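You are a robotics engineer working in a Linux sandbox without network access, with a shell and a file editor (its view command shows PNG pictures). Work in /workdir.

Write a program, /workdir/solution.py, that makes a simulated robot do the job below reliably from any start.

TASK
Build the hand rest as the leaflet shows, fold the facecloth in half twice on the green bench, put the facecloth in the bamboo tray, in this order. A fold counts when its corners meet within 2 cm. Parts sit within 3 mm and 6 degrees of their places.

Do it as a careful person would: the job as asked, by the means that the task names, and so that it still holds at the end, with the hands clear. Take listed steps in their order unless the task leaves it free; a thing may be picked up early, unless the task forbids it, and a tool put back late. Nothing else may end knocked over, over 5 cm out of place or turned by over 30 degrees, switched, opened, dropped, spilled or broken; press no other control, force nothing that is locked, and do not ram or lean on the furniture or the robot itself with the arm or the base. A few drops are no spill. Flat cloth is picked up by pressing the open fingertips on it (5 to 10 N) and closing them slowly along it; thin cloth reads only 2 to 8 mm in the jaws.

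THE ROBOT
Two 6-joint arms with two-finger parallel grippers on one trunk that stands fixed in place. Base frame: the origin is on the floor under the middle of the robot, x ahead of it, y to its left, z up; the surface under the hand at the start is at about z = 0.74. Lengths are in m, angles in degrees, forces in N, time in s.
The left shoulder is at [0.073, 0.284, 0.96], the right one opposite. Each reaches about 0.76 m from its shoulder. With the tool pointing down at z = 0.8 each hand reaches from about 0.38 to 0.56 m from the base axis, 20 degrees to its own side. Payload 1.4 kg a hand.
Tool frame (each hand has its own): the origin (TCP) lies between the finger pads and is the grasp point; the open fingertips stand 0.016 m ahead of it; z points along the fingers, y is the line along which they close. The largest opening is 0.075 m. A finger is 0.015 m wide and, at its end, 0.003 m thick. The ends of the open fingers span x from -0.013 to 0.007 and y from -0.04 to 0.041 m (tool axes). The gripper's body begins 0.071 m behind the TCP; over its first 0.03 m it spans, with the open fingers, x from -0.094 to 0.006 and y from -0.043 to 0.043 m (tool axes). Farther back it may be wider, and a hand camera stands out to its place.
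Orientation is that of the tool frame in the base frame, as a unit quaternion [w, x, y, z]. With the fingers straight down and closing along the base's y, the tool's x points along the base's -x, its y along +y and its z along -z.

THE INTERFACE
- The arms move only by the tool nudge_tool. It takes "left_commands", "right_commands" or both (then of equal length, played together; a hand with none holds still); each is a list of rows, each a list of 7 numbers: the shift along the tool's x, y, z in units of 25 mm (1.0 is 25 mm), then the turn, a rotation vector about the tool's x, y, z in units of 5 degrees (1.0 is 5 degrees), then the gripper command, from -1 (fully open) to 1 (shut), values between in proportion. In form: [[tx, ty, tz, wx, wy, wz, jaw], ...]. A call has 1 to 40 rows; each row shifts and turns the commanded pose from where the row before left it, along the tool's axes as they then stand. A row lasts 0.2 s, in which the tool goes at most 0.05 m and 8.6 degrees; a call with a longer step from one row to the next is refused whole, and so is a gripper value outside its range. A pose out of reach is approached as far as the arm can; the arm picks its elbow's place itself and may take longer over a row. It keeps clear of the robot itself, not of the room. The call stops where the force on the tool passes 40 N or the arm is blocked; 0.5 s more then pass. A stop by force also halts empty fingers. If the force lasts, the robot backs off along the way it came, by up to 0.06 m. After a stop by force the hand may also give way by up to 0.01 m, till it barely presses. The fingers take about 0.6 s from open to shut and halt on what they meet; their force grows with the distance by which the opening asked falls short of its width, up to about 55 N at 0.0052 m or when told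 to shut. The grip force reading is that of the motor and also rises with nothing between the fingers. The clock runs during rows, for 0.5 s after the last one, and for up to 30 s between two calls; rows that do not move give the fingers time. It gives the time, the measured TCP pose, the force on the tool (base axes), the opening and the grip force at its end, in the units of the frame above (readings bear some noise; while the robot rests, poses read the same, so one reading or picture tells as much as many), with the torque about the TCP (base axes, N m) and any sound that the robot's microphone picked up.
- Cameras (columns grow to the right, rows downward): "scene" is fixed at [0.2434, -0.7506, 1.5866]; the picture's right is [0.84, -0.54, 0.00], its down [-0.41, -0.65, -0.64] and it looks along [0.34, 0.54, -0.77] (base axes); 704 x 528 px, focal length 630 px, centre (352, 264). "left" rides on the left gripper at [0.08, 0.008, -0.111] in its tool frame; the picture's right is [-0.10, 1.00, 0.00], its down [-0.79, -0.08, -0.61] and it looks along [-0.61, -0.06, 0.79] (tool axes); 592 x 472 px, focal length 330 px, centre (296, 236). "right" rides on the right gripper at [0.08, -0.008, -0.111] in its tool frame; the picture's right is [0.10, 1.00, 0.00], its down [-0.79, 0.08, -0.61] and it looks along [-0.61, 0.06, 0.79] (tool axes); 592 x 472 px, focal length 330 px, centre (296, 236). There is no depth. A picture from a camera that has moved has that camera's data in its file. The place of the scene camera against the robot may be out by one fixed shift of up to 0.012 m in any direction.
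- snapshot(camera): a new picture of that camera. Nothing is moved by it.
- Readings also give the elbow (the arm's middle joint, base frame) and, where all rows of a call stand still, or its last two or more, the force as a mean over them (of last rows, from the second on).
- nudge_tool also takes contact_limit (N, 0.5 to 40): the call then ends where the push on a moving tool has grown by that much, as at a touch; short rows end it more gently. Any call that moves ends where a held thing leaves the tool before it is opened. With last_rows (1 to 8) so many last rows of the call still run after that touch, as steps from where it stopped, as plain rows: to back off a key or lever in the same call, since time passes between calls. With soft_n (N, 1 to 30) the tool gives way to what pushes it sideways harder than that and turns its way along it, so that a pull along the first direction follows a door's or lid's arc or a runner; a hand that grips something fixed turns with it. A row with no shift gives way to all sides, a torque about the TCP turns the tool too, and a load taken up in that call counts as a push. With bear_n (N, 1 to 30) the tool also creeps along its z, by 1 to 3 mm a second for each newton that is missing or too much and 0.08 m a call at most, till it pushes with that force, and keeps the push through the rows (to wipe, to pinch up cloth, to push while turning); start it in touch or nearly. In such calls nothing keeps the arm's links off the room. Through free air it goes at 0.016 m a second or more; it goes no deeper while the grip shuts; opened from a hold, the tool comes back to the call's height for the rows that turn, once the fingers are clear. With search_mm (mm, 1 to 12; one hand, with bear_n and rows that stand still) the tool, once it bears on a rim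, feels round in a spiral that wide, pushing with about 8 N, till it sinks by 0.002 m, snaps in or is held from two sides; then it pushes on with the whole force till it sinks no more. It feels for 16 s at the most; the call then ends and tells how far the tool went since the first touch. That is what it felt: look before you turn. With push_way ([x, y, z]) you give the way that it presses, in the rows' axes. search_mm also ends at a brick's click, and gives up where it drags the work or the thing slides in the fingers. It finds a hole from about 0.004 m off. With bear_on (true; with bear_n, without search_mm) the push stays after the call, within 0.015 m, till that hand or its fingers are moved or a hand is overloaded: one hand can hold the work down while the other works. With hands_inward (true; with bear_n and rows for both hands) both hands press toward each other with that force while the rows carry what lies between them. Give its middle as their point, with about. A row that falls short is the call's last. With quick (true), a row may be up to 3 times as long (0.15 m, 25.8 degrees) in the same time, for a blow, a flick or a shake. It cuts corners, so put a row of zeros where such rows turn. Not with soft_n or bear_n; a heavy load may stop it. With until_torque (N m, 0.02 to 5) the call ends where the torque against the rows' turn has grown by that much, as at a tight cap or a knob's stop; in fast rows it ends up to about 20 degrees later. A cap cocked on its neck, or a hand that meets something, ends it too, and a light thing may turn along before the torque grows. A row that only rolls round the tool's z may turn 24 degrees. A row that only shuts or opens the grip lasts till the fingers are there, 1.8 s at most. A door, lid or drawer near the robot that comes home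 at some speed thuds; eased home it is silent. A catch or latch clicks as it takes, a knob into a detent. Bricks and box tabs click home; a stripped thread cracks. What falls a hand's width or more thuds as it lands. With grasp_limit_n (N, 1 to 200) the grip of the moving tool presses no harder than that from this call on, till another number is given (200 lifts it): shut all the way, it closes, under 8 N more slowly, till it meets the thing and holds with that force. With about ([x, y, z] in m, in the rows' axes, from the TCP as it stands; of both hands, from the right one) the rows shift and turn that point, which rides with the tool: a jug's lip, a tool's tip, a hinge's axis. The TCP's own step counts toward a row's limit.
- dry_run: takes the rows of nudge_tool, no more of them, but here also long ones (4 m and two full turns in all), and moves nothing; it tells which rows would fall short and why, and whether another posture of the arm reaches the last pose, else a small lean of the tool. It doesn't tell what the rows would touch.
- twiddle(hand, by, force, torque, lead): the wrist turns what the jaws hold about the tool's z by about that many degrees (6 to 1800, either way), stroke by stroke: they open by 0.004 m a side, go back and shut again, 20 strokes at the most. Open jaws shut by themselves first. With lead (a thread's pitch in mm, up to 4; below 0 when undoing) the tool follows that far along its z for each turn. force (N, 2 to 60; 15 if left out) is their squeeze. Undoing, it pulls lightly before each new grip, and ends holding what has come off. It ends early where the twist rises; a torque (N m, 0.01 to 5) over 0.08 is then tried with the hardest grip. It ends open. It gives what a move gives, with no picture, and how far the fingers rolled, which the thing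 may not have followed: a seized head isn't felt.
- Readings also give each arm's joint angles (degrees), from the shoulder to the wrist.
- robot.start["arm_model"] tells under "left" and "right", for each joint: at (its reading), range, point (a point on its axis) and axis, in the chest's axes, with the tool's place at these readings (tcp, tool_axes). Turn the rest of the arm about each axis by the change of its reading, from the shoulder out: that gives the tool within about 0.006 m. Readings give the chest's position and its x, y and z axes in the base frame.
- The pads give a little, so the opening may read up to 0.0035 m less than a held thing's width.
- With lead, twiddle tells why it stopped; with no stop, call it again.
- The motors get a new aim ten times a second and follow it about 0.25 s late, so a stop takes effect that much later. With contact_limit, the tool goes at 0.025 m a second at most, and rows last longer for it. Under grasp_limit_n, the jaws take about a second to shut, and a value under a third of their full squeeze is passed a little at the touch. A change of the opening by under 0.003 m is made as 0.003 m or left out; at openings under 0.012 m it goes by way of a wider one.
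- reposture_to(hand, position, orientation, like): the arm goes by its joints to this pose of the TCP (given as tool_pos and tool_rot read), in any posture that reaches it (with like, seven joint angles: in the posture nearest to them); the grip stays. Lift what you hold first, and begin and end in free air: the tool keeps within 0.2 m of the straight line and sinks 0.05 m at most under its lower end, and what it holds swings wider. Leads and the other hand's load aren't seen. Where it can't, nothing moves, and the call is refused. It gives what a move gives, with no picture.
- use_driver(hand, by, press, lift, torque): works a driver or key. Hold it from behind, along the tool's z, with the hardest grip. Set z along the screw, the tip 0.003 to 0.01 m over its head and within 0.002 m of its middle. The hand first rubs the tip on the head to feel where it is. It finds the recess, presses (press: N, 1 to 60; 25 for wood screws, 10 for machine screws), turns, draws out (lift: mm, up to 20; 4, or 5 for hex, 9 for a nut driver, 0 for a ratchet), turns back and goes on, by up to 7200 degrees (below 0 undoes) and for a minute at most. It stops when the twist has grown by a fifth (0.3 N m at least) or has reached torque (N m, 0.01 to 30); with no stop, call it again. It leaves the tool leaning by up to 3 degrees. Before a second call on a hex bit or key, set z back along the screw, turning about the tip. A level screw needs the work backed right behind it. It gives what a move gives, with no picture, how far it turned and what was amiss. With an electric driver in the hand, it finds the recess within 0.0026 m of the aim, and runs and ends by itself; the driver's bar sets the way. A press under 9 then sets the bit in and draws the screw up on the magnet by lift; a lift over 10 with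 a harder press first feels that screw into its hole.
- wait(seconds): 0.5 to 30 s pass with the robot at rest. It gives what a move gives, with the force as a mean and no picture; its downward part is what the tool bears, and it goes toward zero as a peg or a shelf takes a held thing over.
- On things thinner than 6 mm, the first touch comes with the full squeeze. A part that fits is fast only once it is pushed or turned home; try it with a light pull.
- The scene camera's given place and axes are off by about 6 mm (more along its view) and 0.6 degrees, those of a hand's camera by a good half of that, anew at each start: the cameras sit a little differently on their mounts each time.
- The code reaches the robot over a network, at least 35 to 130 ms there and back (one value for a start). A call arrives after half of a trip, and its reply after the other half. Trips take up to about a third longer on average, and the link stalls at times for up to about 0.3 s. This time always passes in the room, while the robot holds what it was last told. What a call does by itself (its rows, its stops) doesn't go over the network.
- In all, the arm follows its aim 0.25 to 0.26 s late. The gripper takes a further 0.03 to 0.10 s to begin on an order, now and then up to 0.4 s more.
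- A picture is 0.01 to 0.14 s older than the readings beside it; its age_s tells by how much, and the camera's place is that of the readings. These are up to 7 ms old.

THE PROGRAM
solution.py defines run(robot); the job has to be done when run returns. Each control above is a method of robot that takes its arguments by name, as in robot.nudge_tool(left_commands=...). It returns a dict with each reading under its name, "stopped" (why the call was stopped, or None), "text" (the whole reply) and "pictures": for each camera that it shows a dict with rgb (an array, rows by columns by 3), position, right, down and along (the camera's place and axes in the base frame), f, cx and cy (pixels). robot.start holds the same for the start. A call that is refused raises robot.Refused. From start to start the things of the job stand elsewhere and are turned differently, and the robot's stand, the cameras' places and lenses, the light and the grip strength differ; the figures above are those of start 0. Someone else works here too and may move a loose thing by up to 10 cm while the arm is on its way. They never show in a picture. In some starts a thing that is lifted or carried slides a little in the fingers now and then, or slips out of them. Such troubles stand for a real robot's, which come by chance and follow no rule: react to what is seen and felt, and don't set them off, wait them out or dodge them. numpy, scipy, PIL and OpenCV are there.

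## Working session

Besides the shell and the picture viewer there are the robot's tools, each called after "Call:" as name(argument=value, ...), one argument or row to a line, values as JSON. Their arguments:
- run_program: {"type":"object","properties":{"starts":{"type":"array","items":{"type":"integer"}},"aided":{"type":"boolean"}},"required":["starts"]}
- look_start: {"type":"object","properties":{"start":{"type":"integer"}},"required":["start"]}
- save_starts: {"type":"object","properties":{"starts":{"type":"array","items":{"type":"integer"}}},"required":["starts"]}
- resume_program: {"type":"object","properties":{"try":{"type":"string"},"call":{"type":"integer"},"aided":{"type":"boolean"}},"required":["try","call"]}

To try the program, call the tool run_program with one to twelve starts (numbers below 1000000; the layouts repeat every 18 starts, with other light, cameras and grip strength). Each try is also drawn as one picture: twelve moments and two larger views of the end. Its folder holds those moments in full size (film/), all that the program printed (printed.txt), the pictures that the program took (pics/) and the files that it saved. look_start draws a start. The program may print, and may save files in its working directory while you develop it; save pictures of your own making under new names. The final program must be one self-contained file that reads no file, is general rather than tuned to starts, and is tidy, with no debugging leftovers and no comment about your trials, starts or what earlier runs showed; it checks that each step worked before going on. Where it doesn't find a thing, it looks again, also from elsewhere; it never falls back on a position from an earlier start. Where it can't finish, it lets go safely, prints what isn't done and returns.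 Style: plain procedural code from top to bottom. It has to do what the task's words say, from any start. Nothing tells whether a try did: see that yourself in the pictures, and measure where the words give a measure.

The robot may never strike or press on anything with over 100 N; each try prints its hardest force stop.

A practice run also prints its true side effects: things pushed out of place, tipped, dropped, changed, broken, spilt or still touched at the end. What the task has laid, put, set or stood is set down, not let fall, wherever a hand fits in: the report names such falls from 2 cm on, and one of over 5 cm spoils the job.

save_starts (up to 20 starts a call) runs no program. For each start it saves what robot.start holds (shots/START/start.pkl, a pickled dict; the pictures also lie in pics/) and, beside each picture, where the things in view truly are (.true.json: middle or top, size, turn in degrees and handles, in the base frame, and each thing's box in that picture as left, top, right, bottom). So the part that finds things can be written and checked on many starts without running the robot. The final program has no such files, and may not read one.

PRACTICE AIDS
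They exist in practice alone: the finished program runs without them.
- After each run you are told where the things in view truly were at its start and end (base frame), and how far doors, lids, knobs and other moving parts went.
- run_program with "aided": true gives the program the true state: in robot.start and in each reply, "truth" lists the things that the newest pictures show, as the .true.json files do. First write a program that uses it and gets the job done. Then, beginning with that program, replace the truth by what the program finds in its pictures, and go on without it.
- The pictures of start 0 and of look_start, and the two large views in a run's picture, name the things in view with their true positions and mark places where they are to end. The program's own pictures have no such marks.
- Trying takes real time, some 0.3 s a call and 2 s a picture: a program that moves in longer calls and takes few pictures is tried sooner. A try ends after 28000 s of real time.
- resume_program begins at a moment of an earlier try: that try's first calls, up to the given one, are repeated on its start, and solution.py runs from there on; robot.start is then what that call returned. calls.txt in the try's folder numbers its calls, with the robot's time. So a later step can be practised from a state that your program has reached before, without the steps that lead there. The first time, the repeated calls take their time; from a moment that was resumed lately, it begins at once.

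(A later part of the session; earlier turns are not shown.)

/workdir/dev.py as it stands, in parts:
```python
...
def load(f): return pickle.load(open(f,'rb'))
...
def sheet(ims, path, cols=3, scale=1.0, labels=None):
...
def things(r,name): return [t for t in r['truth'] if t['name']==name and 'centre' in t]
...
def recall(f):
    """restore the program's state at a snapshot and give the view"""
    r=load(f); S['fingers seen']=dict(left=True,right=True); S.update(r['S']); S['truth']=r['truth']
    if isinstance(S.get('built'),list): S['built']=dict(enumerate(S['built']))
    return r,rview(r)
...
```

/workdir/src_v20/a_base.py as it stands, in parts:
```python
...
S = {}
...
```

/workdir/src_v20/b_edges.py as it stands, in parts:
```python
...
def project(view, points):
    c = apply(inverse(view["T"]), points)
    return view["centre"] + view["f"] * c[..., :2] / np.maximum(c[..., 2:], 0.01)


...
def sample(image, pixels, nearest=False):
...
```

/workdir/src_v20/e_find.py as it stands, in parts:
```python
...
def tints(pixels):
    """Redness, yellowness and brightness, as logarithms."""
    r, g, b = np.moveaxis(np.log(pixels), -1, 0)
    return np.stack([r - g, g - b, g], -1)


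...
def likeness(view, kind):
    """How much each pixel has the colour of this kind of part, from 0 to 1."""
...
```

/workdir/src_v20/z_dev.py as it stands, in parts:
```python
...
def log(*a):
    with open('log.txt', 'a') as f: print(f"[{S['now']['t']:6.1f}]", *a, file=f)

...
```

View /workdir/pics/a.png

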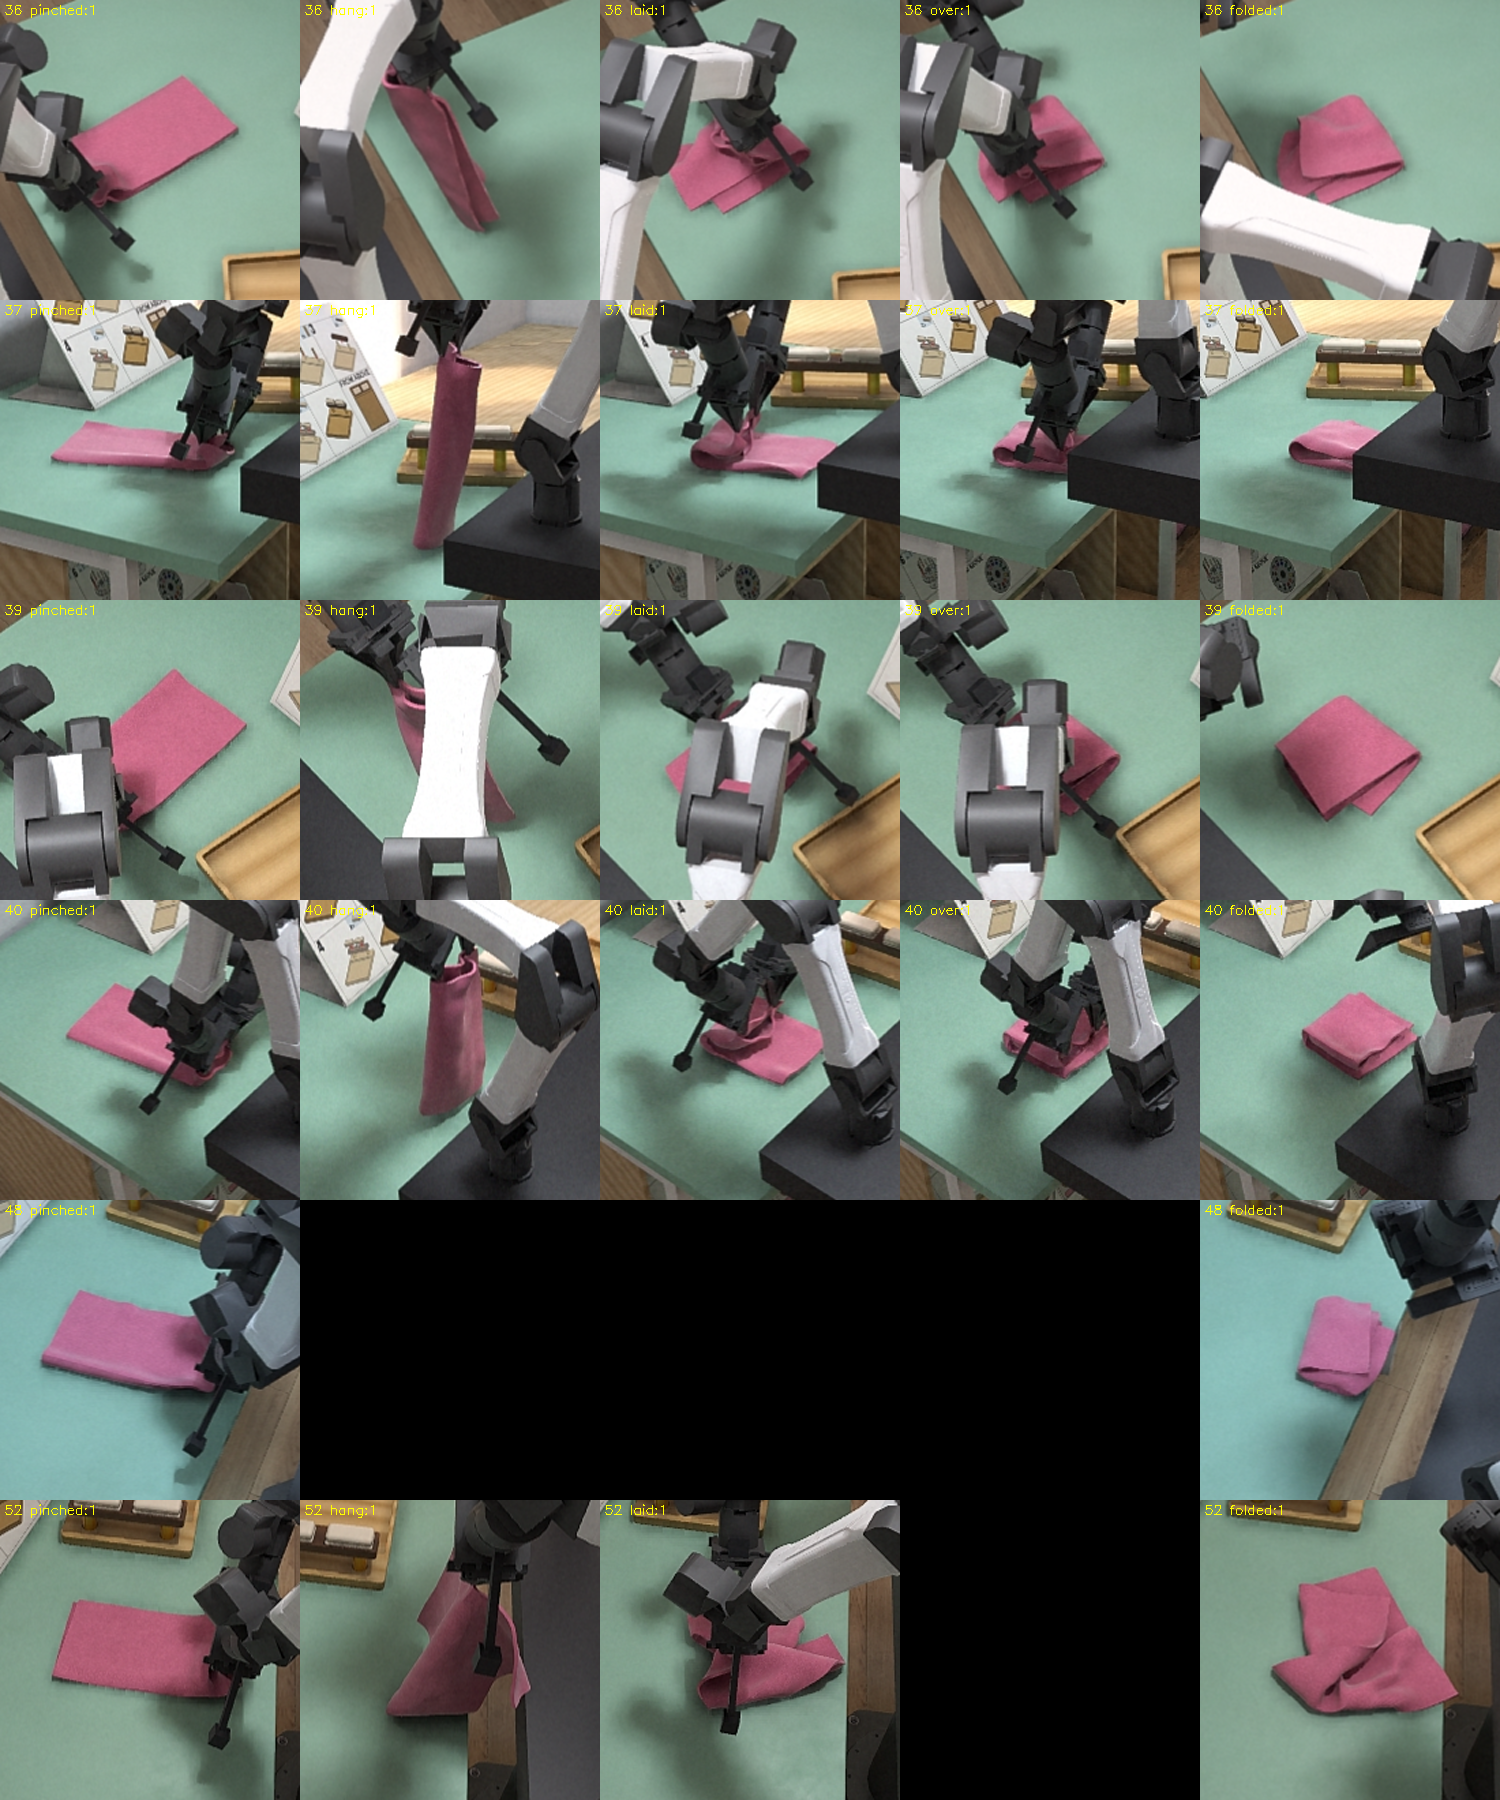

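```bash
cd /workdir; cat > exp/v16.py <<'E'
# upright crops of the right camera round the fingers: v16.py run starts aftertag:k tag:n,...
exec(open('/workdir/dev.py').read())
ims=[];labels=[]; tags=sys.argv[4].split(',')
for s in sys.argv[2].split(','):
    fs=sorted(glob.glob(f'/workdir/runs/{sys.argv[1]}_start{s}/snap_*'))
    name,_,k=sys.argv[3].partition(':'); i=[j for j,f in enumerate(fs) if f.endswith('scene_'+name+'.pkl')]
    if len(i)<=int(k or 0): continue
    fs=fs[i[int(k or 0)]:]
    for tag in tags:
        name,_,k=tag.partition(':'); m=[f for f in fs if f.endswith('_'+name+'.pkl')]
        try: f=m[int(k or 0)]
        except IndexError: ims.append(np.zeros((10,10,3),np.uint8)); labels.append(''); continue
        r,v=recall(f); im=cv2.resize(v['rgb'],None,fx=1.5,fy=1.5,interpolation=cv2.INTER_CUBIC); c=things(r,'facecloth')
        if c:
            for p in project(v,np.array(c[0]['own_corners'])): cv2.circle(im,tuple(np.clip(1.5*p,-9999,9999).round().astype(int).tolist()),2,(0,0,255),-1)
        ims.append(np.ascontiguousarray(im[60:420,40:860][::-1,::-1])); labels.append(f'{s} {tag}')
sheet(ims,'/workdir/pics/a.png',int(os.environ.get('COLS',2)),float(os.environ.get('SC',1)),labels)
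E
rm -f pics/a.png; python3 exp/v16.py 034 0,19,8,3,22,12 folded:0 right_landing:0
```

```text
(no output)
```

View /workdir/pics/a.png

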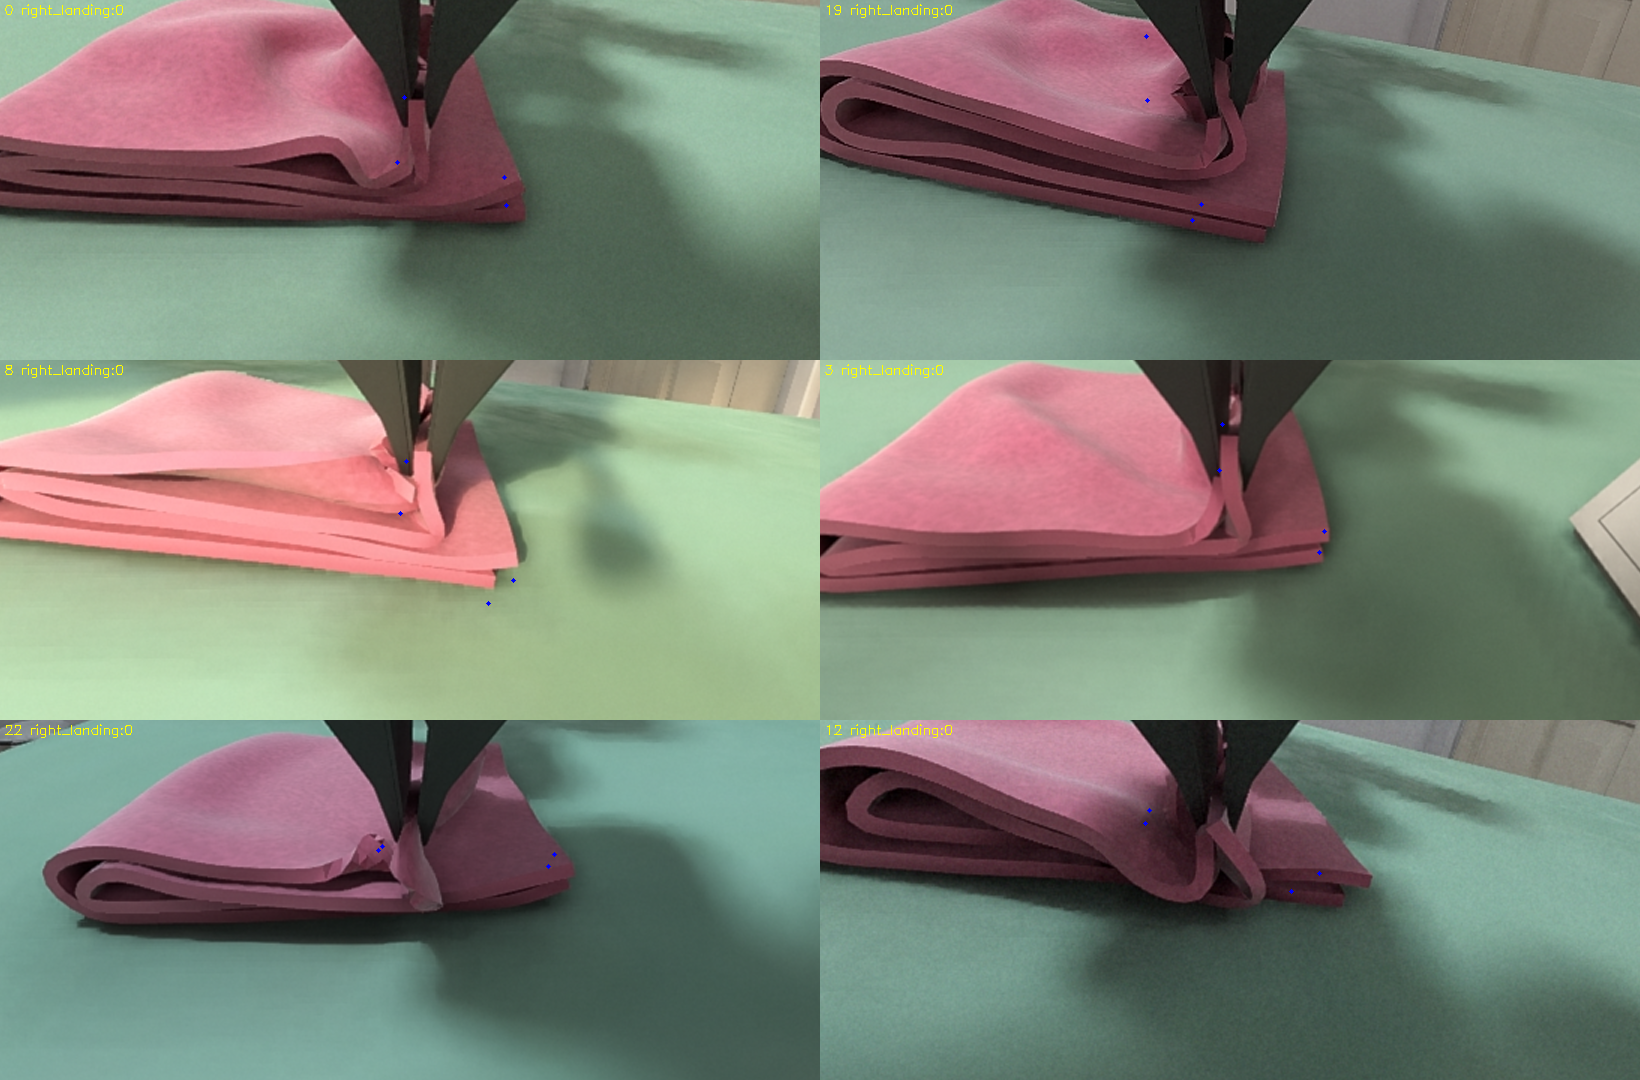

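```bash
cd /workdir; grep -v -E '  tray |  loose|  part ' runs/035_start38/log.txt | awk '/===== 4/{f=1} f' | cut -c1-210 | sed -E 's/ +/ /g' | head -60
```

```text
[ 197.8] ===== 4 cushion right 75 [ -40.5 -199.4 0.7] lean 35.0
[ 202.9] cut short: ['the arm is stretched; short by 0.006 m and 0.0 degrees']
[ 208.7] ===== 4 cushion right 80 [ -42.1 -199.1 0.6] lean 35.0
[ 229.6] ===== 4 cushion right 14 [-56.1 -52.1 7.4] lean 0.0
[ 243.4] ===== 4 cushion right 78 [ -42. -199.4 0.7] lean 35.0
[ 255.5] ===== 4 cushion right 61 [ -40.8 -198.2 1. ] lean 35.0
[ 264.0] ===== 4 cushion right 1088 [ 85. -297.1 1.1] lean 25.0
[ 267.6] ===== 4 cushion right 67 [ -40.7 -198.4 1. ] lean 35.0
[ 279.5] ===== 4 cushion right 69 [ -41.8 -198.2 0.9] lean 35.0
[ 291.6] ===== 4 cushion right 78 [ -42.1 -198.9 0.8] lean 35.0
[ 300.5] FAILED the hand rest is not complete
[ 304.3] TRUTH end open 0.51 top 0.795 [[496, 405, 743], [434, 289, 753], [672, 252, 743], [670, 454, 746]] sides [132, 241, 202, 181] 
```

```bash
cd /workdir; grep -v -E '  loose|  part ' runs/035_start47/log.txt | cut -c1-200 | sed -E 's/ +/ /g' | head -70
```

```text
[ 11.6] locate right 0.920758068561554 377 [ 0.3296 -0.2438 0.7565]
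[ 11.6] ===== 0 leg right 54 [ 40.1 -115.8 30.6] lean 25.0
[ 21.3] tray 0.86 204
[ 28.4] tray 0.92 87
[ 30.9] closed r p=[ 0.4447 -0.2581 0.7978] err=[-1.5 -0. -1.1] rot=[-0.6 0.2 -0.1] F=[0.6, -0.2, -0.3] open=0.0228 ff=58.6 stop=None
[ 38.2] tray 0.9 179
[ 38.2] hand [(0.84, 43, 1.8, [-0.6, -0.3, 0.1]), (0.87, 44, 1.83, [-1.0, 0.2, 0.2])] err [ 0.5 -0.1 0.3]
[ 39.8] tray 0.89 148
[ 39.8] hand [(0.93, 42, 1.89, [-0.2, -0.3, 0.5]), (0.91, 45, 1.8, [3.5, -4.6, -0.1])] err [0.8 0.2 0.5]
[ 41.4] tray 0.86 154
[ 41.4] hand [(0.84, 43, 1.81, [-0.6, -0.3, 0.0]), (0.88, 46, 1.86, [1.1, -10.3, -4.4])] err [ 0.6 -1. 0.5]
[ 45.5] over [-0.5 -0.2 17.6 -0. 0. -0. ]
[ 48.0] pressed r p=[ 0.1922 -0.2752 0.7962] err=[ 1.7 -0. 16.7] rot=[ 0.3 0.6 -0.2] F=[3.9, 0.5, 14.8] open=0.0228 ff=58.6 stop=None
[ 48.0] high -1.8 [-0.3 0.1 -1.8 -0.8 -0.7 0. ]
[ 48.7] eased r p=[ 0.1926 -0.2758 0.7991] err=[0. 0. 0.] rot=[0. 0. 0.] F=[-0.1, 0.1, 0.9] open=0.0228 ff=58.4 stop=stopped in row 1 (right hand): the force on the tool changed by as much as w
[ 54.1] tray 0.83 316
[ 54.1] sits 0 0.91 73 1.0 [ 0.4 -1.5 -0.7 -0.9 -0.5 0. ] off 1.7 [([-48.8, -116.8, 31.0], 0, 0), ([-70.2, 109.7, 31.0], 63, 0)]
[ 57.6] tray 0.95 290
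[ 57.6] sits 0 0.97 77 1.0 [ 2. -0.9 -0.2 1.1 -1. -0. ] off 3.2 [([-48.8, -116.8, 31.0], 0, 0), ([-70.2, 109.7, 31.0], 63, 0)]
[ 57.6] ===== 0 leg right 188 [-68.7 109.2 30.3] lean 25.0
[ 60.2] tray 0.87 170
[ 63.6] tray 0.86 179
[ 68.5] closed r p=[ 0.1916 -0.2747 0.8001] err=[-2.6 0.9 -2.7] rot=[-0.6 -0.5 0.2] F=[-0.7, 0.2, -0.3] open=0.0228 ff=59.3 stop=None
[ 71.4] tray 0.89 147
[ 71.4] hand [(0.41, 41, 1.21, [-0.4, 0.1, -0.0]), (0.95, 50, 1.11, [-4.3, -0.9, -7.0])] err [ 2.8 -3.9 0.8]
[ 73.0] tray 0.92 145
[ 73.0] hand [(0.42, 40, 1.23, [-0.3, -0.0, 0.1]), (0.96, 51, 1.12, [-4.6, -1.0, -7.4])] err [ 3.1 -4. 0.6]
[ 74.5] tray 0.9 146
[ 74.5] hand [(0.43, 40, 1.25, [-0.2, 0.0, 0.2]), (0.95, 51, 1.11, [-4.8, -0.7, -7.4])] err [ 1.9 -3.9 1.2]
[ 76.0] over [ 0.4 -0.1 19. 0.1 0.2 0.1]
[ 78.4] pressed r p=[ 0.1888 -0.2751 0.8105] err=[ 0.9 -1. 28.7] rot=[-0. 1.4 0.3] F=[8.8, 0.7, 27.6] open=0.0226 ff=59.1 stop=None
[ 78.4] high 12.2 [-0.2 0.9 12.2 2.3 1.8 0.1]
[ 79.6] eased r p=[ 0.1889 -0.2753 0.8149] err=[0. 0. 0.] rot=[0. 0. 0.] F=[0.6, -0.4, 0.0] open=0.0226 ff=58.6 stop=stopped in row 3 (right hand): the force on the tool changed by as much as w
[ 82.1] tray 0.87 144
[ 82.1] hand [(0.53, 47, 1.45, [-0.4, 0.1, -0.5]), (0.97, 51, 1.15, [-3.9, -1.4, -7.3])] err [ 1.7 -3.8 0.2]
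[ 83.7] tray 0.89 149
[ 83.7] hand [(0.5, 48, 1.41, [-0.2, 0.1, 0.0]), (0.98, 51, 1.16, [-3.9, -1.5, -7.3])] err [ 2.1 -3.2 0.7]
[ 85.2] tray 0.89 150
[ 85.2] hand [(0.4, 48, 1.27, [-0.4, 0.1, -0.2]), (0.99, 51, 1.16, [-4.0, -1.4, -7.4])] err [ 2.5 -3.7 0.9]
[ 89.2] over [-0.6 0. 17.3 0.1 -0.1 -0.2]
[ 106.6] pressed r p=[ 0.1888 -0.2747 0.8127] err=[0. 0. 0.] rot=[0. 0. 0.] F=[2.1, -1.5, 7.9] open=0.0226 ff=58.5 stop=None
[ 106.6] high 14.3 [ 0.4 0.6 14.3 0.9 1.5 0.6]
[ 107.5] eased r p=[ 0.1876 -0.2756 0.8144] err=[0. 0. 0.] rot=[0. 0. 0.] F=[1.2, -0.5, 0.6] open=0.0226 ff=58.4 stop=stopped in row 1 (right hand): the force on the tool changed by as much as w
[ 108.7] tray 0.88 144
[ 108.7] hand [(0.49, 47, 1.38, [-0.3, 0.0, -0.2]), (0.99, 51, 1.16, [-3.8, -1.6, -7.3])] err [ 1.9 -4. 0.3]
[ 110.2] tray 0.87 150
[ 110.2] hand [(0.55, 42, 1.46, [-0.2, 0.1, 0.0]), (0.98, 51, 1.16, [-3.9, -1.5, -7.3])] err [ 2. -3.8 0.8]
[ 111.8] tray 0.9 149
[ 111.8] hand [(0.47, 47, 1.36, [-0.4, 0.1, -0.2]), (0.99, 51, 1.17, [-3.9, -1.5, -7.3])] err [ 2.4 -4.1 0.9]
[ 113.3] over [ 0.2 0.3 19.6 -0.3 -0.4 -0.1]
[ 115.7] pressed r p=[ 0.1887 -0.276 0.8102] err=[ 3.8 0.9 26.7] rot=[-0.3 1.2 0. ] F=[8.1, 0.5, 26.2] open=0.0226 ff=58.5 stop=None
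[ 115.7] high 11.7 [-0.3 0.1 11.7 1.9 0.9 -0.3]
[ 116.7] eased r p=[ 0.1897 -0.2757 0.8145] err=[0. 0. 0.] rot=[0. 0. 0.] F=[1.2, 0.3, 0.3] open=0.0226 ff=58.6 stop=stopped in row 2 (right hand): the force on the tool changed by as much as wa
[ 119.2] tray 0.89 144
[ 119.2] hand [(0.52, 46, 1.43, [-0.3, 0.1, -0.2]), (0.98, 51, 1.16, [-3.9, -1.4, -7.3])] err [ 2.3 -4.4 0.4]
[ 120.7] tray 0.88 150
[ 120.7] hand [(0.49, 42, 1.41, [-0.1, 0.1, 0.1]), (0.98, 51, 1.16, [-3.9, -1.4, -7.3])] err [ 2.5 -4.1 1.1]
[ 122.2] tray 0.89 152
[ 122.2] hand [(0.48, 46, 1.36, [-0.6, 0.1, -0.6]), (0.99, 51, 1.16, [-3.9, -1.5, -7.4])] err [ 2.2 -3.8 0.1]
[ 128.8] over [ 0.9 -0.4 18.2 -0. -0.1 0. ]
[ 146.2] pressed r p=[ 0.1895 -0.274 0.8128] err=[0. 0. 0.] rot=[0. 0. 0.] F=[1.9, -1.6, 8.4] open=0.0226 ff=58.7 stop=None
[ 146.2] high 14.3 [ 1.4 -0.5 14.3 0.6 1.3 0.9]
[ 147.2] eased r p=[ 0.1887 -0.2756 0.8145] err=[0. 0. 0.] rot=[0. 0. 0.] F=[0.7, -0.8, -0.4] open=0.0226 ff=58.6 stop=stopped in row 2 (right hand): the force on the tool changed by as much as 
[ 152.8] tray 0.82 327
[ 152.8] sits 0 0.47 75 0.36 [ 2.5 -4.3 0.9 -1.1 -2.6 -0. ] off 6.4 [([-49.2, -115.9, 31.0], 0, 0), ([-53.6, 87.3, 23.0], 29, 90)]
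[ 156.4] tray 0.92 285
[ 156.4] sits 0 0.73 36 0.39 [ 3. 0.6 1. -0.3 1.3 0.1] off 4.7 [([-49.2, -115.9, 31.0], 0, 0), ([-53.6, 87.3, 23.0], 29, 90)]
[ 156.4] ===== 0 leg right 265 [-66.7 111.1 32. ] lean 25.0
[ 159.2] tray 0.81 130
[ 163.6] tray 0.94 320
```

```bash
cd /workdir; awk '/===== 3/{f=1} f' runs/035_start38/log.txt | grep -v -E '  hand|bridge |over|eased|pressed' | cut -c1-170 | sed -E 's/ +/ /g' | sed -n '1,50p'; echo; grep -E '=====|cut short|FAILED|high|closed|locate' runs/035_start47/log.txt | cut -c1-130 | sed -E 's/ +/ /g' | tail -n +17; for s in 36 38 41; do grep -B2 'passed its limit' runs/035_start$s/log.txt | cut -c1-160; done
```

```text
[ 168.4] ===== 3 cushion right 17 [ 57.6 -52.4 7.6] lean 0.0
[ 172.8] tray 0.9 259
[ 172.8] part 0.92 98 0.9 [-1.4 0.4 -0.1 -0. -0.1 0.1] err [-0.5 0.1 -0.5]
[ 176.0] tray 0.85 181
[ 176.0] part 0.9 98 0.87 [-0.1 0.2 -0.2 -0. -0.2 -0.1] err [-0.6 0.3 -0.7]
[ 178.2] closed r p=[ 0.5442 -0.2114 0.7695] err=[4.4 3.1 2.6] rot=[-0.9 0.3 -0.2] F=[-0.7, 0.7, -0.2] open=0.0332 ff=54.5 stop=None
[ 181.2] tray 0.76 79
[ 182.9] tray 0.74 77
[ 184.5] tray 0.75 76
[ 189.2] high -2.7 [-0.2 -1.4 -2.7 -0.6 -0.3 0.1]
[ 197.8] tray 0.9 225
[ 197.8] sits 3 0.98 87 0.97 [ 0.2 0.2 -1.5 -0.3 0.4 -0.1] off 0.9 [([-56.5, -52.1, 8.0], -2, 0), ([-49.9, 111.8, 81.0], 0, 0)]
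[ 197.8] ===== 4 cushion right 75 [ -40.5 -199.4 0.7] lean 35.0
[ 200.8] tray 0.98 42
[ 200.8] part 0.38 101 0.01 [ 0.7 -0.8 0.1 -0. -0. 1.1] err [ 15.2 -148.1 -7.2]
[ 202.9] cut short: ['the arm is stretched; short by 0.006 m and 0.0 degrees']
[ 205.5] tray 0.91 223
[ 205.5] loose []
[ 208.7] tray 0.89 313
[ 208.7] loose [('c', [-42.1, -199.1, 0.6], 1.0)]
[ 208.7] ===== 4 cushion right 80 [ -42.1 -199.1 0.6] lean 35.0
[ 212.8] tray 0.97 49
[ 212.8] part 0.39 101 0.02 [-2.5 -3.2 0. 0.1 0. 2.8] err [ 11.2 -144.5 -7.4]
[ 217.6] tray 0.9 217
[ 217.6] loose []
[ 221.2] tray 0.95 273
[ 221.2] loose []
[ 225.8] tray 0.91 243
[ 225.8] loose []
[ 229.6] tray 0.92 338
[ 229.6] loose [('c', [-56.1, -52.1, 7.4], 1.0)]
[ 229.6] ===== 4 cushion right 14 [-56.1 -52.1 7.4] lean 0.0
[ 234.1] tray 0.92 260
[ 234.1] part 0.91 98 0.22 [-0.1 -0.1 -0.1 0. 0.1 0.8] err [ 0.4 -0.1 -0.7]
[ 240.0] tray 0.92 220
[ 240.0] loose []
[ 243.4] tray 0.95 271
[ 243.4] loose [('c', [-42.0, -199.4, 0.7], 1.0)]
[ 243.4] ===== 4 cushion right 78 [ -42. -199.4 0.7] lean 35.0
[ 247.6] tray 0.98 33
[ 247.6] part 0.41 90 0.06 [-0.7 -2.7 0.1 0.1 -0. 2.7] err [ 11.9 -146.6 -7.2]
[ 252.2] tray 0.9 217
[ 252.2] loose []
[ 255.5] tray 0.89 311
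[ 255.5] loose [('c', [-40.8, -198.2, 1.0], 1.0)]
[ 255.5] ===== 4 cushion right 61 [ -40.8 -198.2 1. ] lean 35.0
[ 259.4] tray 0.98 44
[ 259.4] part 0.39 101 0.01 [-2. -2.6 -0.1 0.1 -0. 0.2] err [ 13.1 -144.2 -7.1]
[ 264.0] tray 0.91 225
[ 264.0] loose [('c', [85.0, -297.1, 1.1], 1.0)]

[ 267.7] ===== 0 leg right 189 [-70.2 113.1 31.5] lean 25.0
[ 278.6] ===== 0 leg right 121 [ 69.5 -130.9 7.5] lean 130.0
[ 293.2] ===== 0 leg right 116 [ 72.3 -131.1 7.7] lean 125.0
[ 307.9] ===== 0 leg right 115 [ 77.5 -130.5 7.7] lean 130.0
[ 328.2] ===== 0 leg right 1077 [-55.7 80.8 22.4] lean 60.0
[ 338.2] ===== 0 leg right 395 [-106. -73.6 7.4] lean 55.0
[ 351.5] ===== 0 leg right 119 [ 74.6 -131.1 7.6] lean 125.0
[ 365.9] ===== 0 leg right 118 [ 75.2 -130.6 7.6] lean 125.0
[ 380.7] ===== 0 leg right 119 [ 74. -131. 7.6] lean 125.0
[ 390.8] FAILED the hand rest is not complete
[ 538.4] packet [30 -2  1] 25
[ 547.9]   seize right 31 [-1.3 -1. ]
[ 555.1]   cut short: stopped in row 3 (right hand): the force on the tool passed its limit at 40 N (the reading
[  48.1] pressed    r p=[ 0.3704 -0.3265  0.8034] err=[-1.7 -0.5 27.4] rot=[-0.1  0.3  0.1] F=[-9.5, 1.2, 27.6] open=0.0227 ff=54.2 stop=None
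[  48.1]   high 8.6 [ 0.4  0.4  8.6  0.   0.  -0.1]
[  48.8]   cut short: stopped in row 1 (right hand): the force on the tool passed its limit at 40 N (the reading
[  48.8] eased      r p=[ 0.3708 -0.3261  0.7938] err=[0. 0. 0.] rot=[0. 0. 0.] F=[0.2, 0.0, -0.6] open=0.0227 ff=55.0 stop=stopped in row 1 (right hand): the f
[ 626.5]   tray 0.95 267
[ 629.9]   seize right 3 [ 0.1 16.6]
[ 638.3]   cut short: stopped in row 3 (right hand): the force on the tool passed its limit at 40 N (the reading
```

```bash
cd /workdir; python3 - <<'E'
import re,glob,numpy as np
D={}
for f in glob.glob('runs/03[15]_start*/log.txt'):
    if '035_start47' in f: continue
    for m in re.finditer(r'sits (\d) ([\d.]+) (\d+) ([-\d.]+) \[([^]]*)\] off ([\d.]+)',open(f).read()):
        D.setdefault(int(m.group(1)),[]).append(float(m.group(6)))
for k in sorted(D): print(k,len(D[k]),np.round(np.percentile(D[k],[50,80,90,95,100]),1), sorted(D[k])[-6:])
H={}
for f in glob.glob('runs/03[15]_start*/log.txt'):
    k=None
    for l in open(f):
        m=re.search(r'===== (\d)',l)
        if m:k=int(m.group(1))
        m=re.search(r'  high ([-\d.]+)',l)
        if m:H.setdefault(k,[]).append(float(m.group(1)))
for k in sorted(H): print(k,sorted(H[k]))
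E
grep -c '=====' runs/03[15]_start*/log.txt | sed 's/runs.//; s/.log.txt//' | tr '\n' ' '
```

```text
0 50 [0.8 1.1 1.4 1.7 1.9] [1.4, 1.5, 1.6, 1.7, 1.8, 1.9]
1 26 [0.8 1.3 1.4 1.7 7.3] [1.3, 1.3, 1.4, 1.4, 1.8, 7.3]
2 25 [0.7 1.1 1.6 2.5 3.3] [1.1, 1.2, 1.5, 1.6, 2.7, 3.3]
3 45 [0.8 1.  1.1 1.3 1.5] [1.1, 1.1, 1.2, 1.3, 1.4, 1.5]
4 22 [0.9 1.1 1.4 1.6 1.6] [1.1, 1.1, 1.4, 1.4, 1.6, 1.6]
0 [-5.9, -2.9, -2.6, -2.5, -2.5, -2.3, -2.1, -2.0, -1.8, -1.7, -1.7, -1.5, -1.5, -1.4, -1.4, -1.0, -0.9, -0.9, -0.6, -0.6, -0.2, -0.2, -0.0, 0.6, 6.1, 6.4, 8.3, 8.6, 9.5, 9.6, 11.6, 11.7, 12.2, 12.4, 14.3, 14.3]
1 [-5.6, -3.3, -3.2, -2.0, -1.9, -1.7, -1.6, -1.6, -1.5, -1.5, -1.4, -1.4, -1.3, -1.3, -1.3, -1.0, -0.9, -0.8, -0.8, -0.6, -0.4, -0.3, 0.4, 10.1, 10.3, 10.6]
2 [-2.2, -1.9, -1.7, -1.5, -1.3, -1.2, -1.1, -1.1, -1.0, -1.0, -0.9, -0.8, -0.6, -0.6, -0.6, -0.5, -0.4, -0.2, -0.1, 0.0, 0.0, 0.2, 0.2, 2.7, 4.3, 7.8, 8.8]
3 [-3.7, -3.4, -3.0, -2.7, -2.5, -2.2, -2.2, -1.9, -1.9, -1.8, -1.8, -1.8, -1.7, -1.6, -1.6, -1.5, -1.5, -1.5, -1.4, -1.3, -1.0, -0.9, -0.7, 2.1]
4 [-2.9, -2.5, -2.2, -2.2, -2.1, -2.0, -2.0, -1.9, -1.7, -1.7, -1.6, -1.5, -1.3, -1.3, -1.2, -1.0, -1.0, -0.9, -0.4, -0.1, 0.3, 0.4]
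031_start0:5 031_start1:5 031_start13:5 031_start15:5 031_start2:5 031_start3:5 031_start4:5 031_start5:5 031_start6:5 031_start7:5 031_start8:5 031_start9:5 035_start36:5 035_start37:5 035_start38:14 035_start39:7 035_start40:5 035_start41:5 035_start44:5 035_start47:14 035_start48:5 035_start50:5 035_start51:5 035_start52:5 
```

```bash
cd /workdir; cat > exp/k46.py <<'E'
exec(open('/workdir/dev.py').read())
ims=[];L=[]
fs=sorted(glob.glob('/workdir/runs/035_start38/snap_*'))
for t in (8,205.5,208.7,229.6,234.1):
    f=min(fs,key=lambda f:abs(load(f)['now']['t']-t)+99*('scene' in f))
    r,v=recall(f); ims+= [v['rgb'],(255*likeness(v,'cushion')).astype(np.uint8) if S['bamboo'] else v['rgb']]; L+=[r['now']['t'],'']
    c=min(things(r,'wrist cushion'),key=lambda c:c['centre'][2]+abs(c['centre'][1]+0.32))
    u=project(v,np.array([c['centre']])+[[0,0,0.012]]); 
    if S['bamboo']: print(r['now']['t'],sample(v['smooth'],u),tints(sample(v['smooth'],u))-S['bamboo']['right'],S['bamboo'])
sheet(ims[2:],'/workdir/pics/a.png',4,0.7,L[2:])
E
rm -f pics/a.png; python3 exp/k46.py; grep -E '=====|high|sits' runs/035_start39/log.txt | cut -c1-150 | sed -E 's/ +/ /g'
```

```text
205.5 [[227.5928 208.2283 180.354 ]] [[-0.0475 -0.1162  0.0382]] {'right': array([0.1364, 0.2599, 5.3004], dtype=float32)}
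208.7 [[230.324  209.3415 182.6451]] [[-0.0409 -0.1235  0.0435]] {'right': array([0.1364, 0.2599, 5.3004], dtype=float32)}
229.6 [[226.1042 223.5729 216.8567]] [[-0.1252 -0.2294  0.1093]] {'right': array([0.1364, 0.2599, 5.3004], dtype=float32)}
234.1 [[208.3628 190.2515 164.498 ]] [[-0.0455 -0.1145 -0.0521]] {'right': array([0.1364, 0.2599, 5.3004], dtype=float32)}
[ 11.7] ===== 0 leg right 12 [ 39.7 -115.4 30.7] lean 0.0
[ 40.0] high -1.4 [ 0.4 0.1 -1.4 -0.1 -0.5 -0.2]
[ 47.2] sits 0 0.94 73 1.0 [-1.4 -0. -0.7 -0.1 0.4 -0.1] off 0.8 [([-49.3, -116.0, 31.0], 0, 0), ([-71.2, 111.2, 31.0], 44, 0)]
[ 47.2] ===== 1 leg right 13 [ -49.6 -115.8 30.8] lean 0.0
[ 75.4] sits 0 0.96 74 1.0 [-1.4 0.2 -0.8 0.3 0.3 -0.1] off 0.7 [([-48.4, -86.6, 31.0], 0, 0), ([-71.2, 111.2, 31.0], 44, 0)]
[ 75.4] sits 1 0.38 74 0.06 [-0.7 0.3 -0.2 -0.3 -0.8 0. ] off 1.3 [([-48.4, -86.6, 31.0], 0, 0), ([-71.2, 111.2, 31.0], 44, 0)]
[ 78.5] sits 1 0.85 81 0.0 [ 2.4 0.6 -3. -0.9 5. 0.3] off 7.3 [([-48.4, -86.6, 31.0], 0, 0), ([-71.2, 111.2, 31.0], 44, 0)]
[ 78.5] ===== 1 leg right 11 [ 72.1 111.1 28. ] lean 0.0
[ 84.7] ===== 1 leg right 14 [-50.3 -87.6 30.5] lean 0.0
[ 106.1] high -2.0 [ 0. 0.9 -2. -0. -0.1 -0.1]
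[ 113.8] sits 0 0.93 73 1.0 [-1.4 0.3 -0.9 0.6 0.2 -0.2] off 0.7 [([69.0, 112.7, 31.0], -45, 0), ([-71.2, 111.2, 31.0], 44, 0)]
[ 113.8] sits 1 0.95 75 1.0 [-1. 0.3 -0.2 0.4 0.8 0. ] off 1.3 [([69.0, 112.7, 31.0], -45, 0), ([-71.2, 111.2, 31.0], 44, 0)]
[ 113.8] ===== 2 bridge right 21 [-0.1 24.1 6. ] lean 0.0
[ 132.7] high -1.0 [-0.6 1. -1. 0. 0.2 -0.1]
[ 139.5] sits 2 0.95 334 0.97 [-0.4 -0.1 1. 1.4 -0. -0.2] off 0.8 [([-1.6, 111.9, 65.0], 0, 0)]
[ 139.5] ===== 3 cushion right 8 [ 56.5 -51.4 7.9] lean 0.0
[ 160.6] high -1.9 [-0.9 -0.6 -1.9 -0.2 0.6 0. ]
[ 167.3] sits 3 0.98 76 0.81 [-1. 0.5 -2.3 0. -1.3 -0.5] off 1.0 [([-56.4, -51.3, 8.0], -2, 0), ([-51.1, 112.0, 81.0], 0, 0)]
[ 167.3] ===== 4 cushion right 17 [-64.9 -57.6 8.4] lean 5.0
[ 190.8] high -1.0 [-3.3 -0.9 -1. -0.1 0.5 0.1]
[ 197.8] sits 3 0.98 79 0.79 [-1.2 0.2 -2.1 -0. -1.4 -0.3] off 0.8 [([50.9, 112.2, 81.0], 0, 0), ([-51.1, 112.0, 81.0], 0, 0)]
[ 197.8] sits 4 0.98 83 0.78 [-0.1 1.2 -2.3 0.3 -0.3 0.1] off 0.9 [([50.9, 112.2, 81.0], 0, 0), ([-51.1, 112.0, 81.0], 0, 0)]
```

View /workdir/pics/a.png

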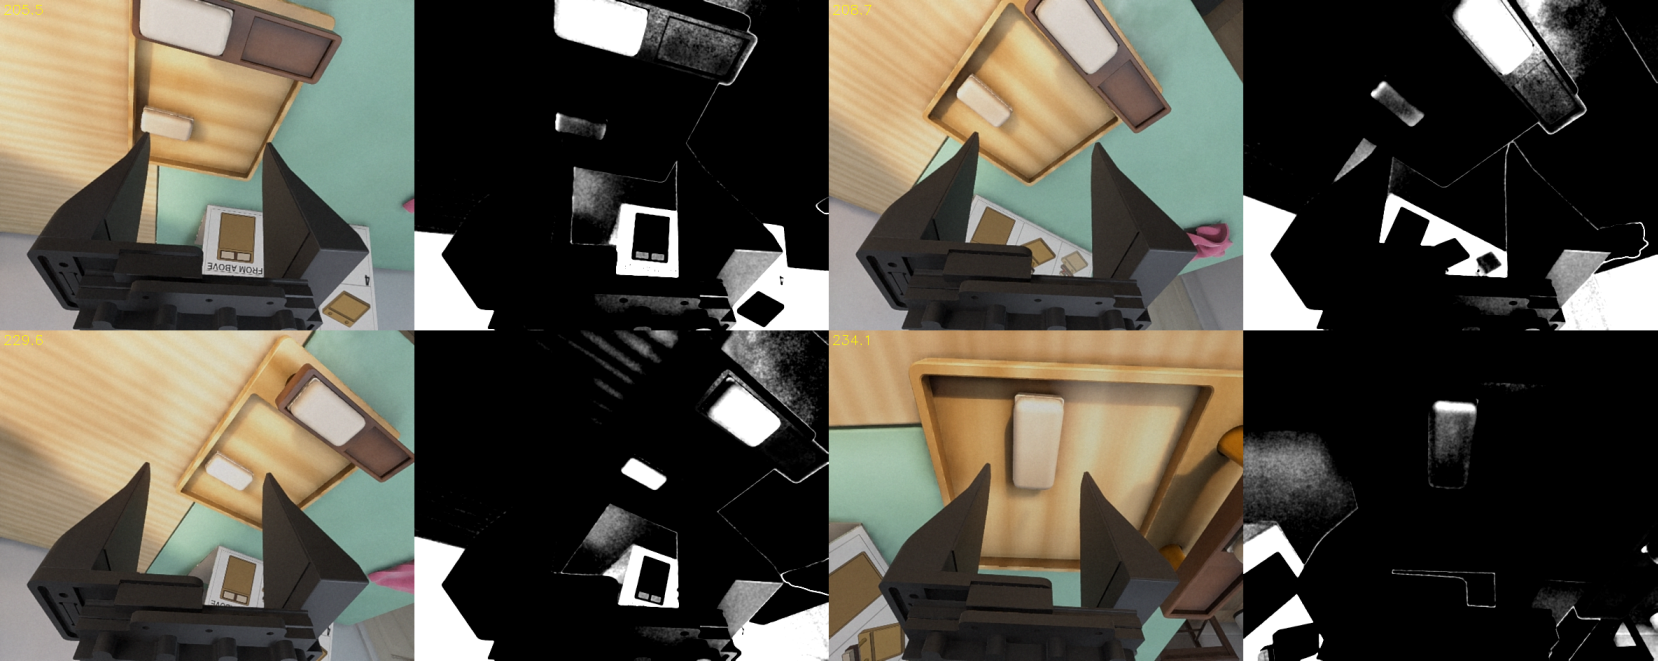

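```bash
cd /workdir && ls && wc -l src/*.py src_v20/*.py && cat build.sh
```

```text
build.sh
dev.py
exp
pics
runs
shots
snaps.py
solution.py
src
src_v15
src_v17
src_v18
src_v19
src_v20
start0
   246 src/a_base.py
   217 src/b_edges.py
    51 src/c_things.py
   124 src/d_calib.py
   167 src/e_find.py
   145 src/f_reach.py
   317 src/g_build.py
   167 src/h_cloth.py
   402 src/i_handle.py
   142 src/i_then_fold.py
    58 src/j_stow.py
    86 src/k_job.py
   109 src/z_dev.py
   246 src_v20/a_base.py
   217 src_v20/b_edges.py
    51 src_v20/c_things.py
   124 src_v20/d_calib.py
   167 src_v20/e_find.py
   145 src_v20/f_reach.py
   317 src_v20/g_build.py
   167 src_v20/h_cloth.py
   528 src_v20/i_handle.py
    56 src_v20/j_stow.py
   109 src_v20/z_dev.py
  4358 total
#!/bin/bash
# usage: build.sh exp/file.py  -> solution.py = library + dev helpers + experiment
cd /workdir
cat src/[a-y]_*.py src/z_dev.py "$1" > solution.py && python3 -c "import ast;ast.parse(open('solution.py').read())"
python3 exp/undefined.py solution.py
```

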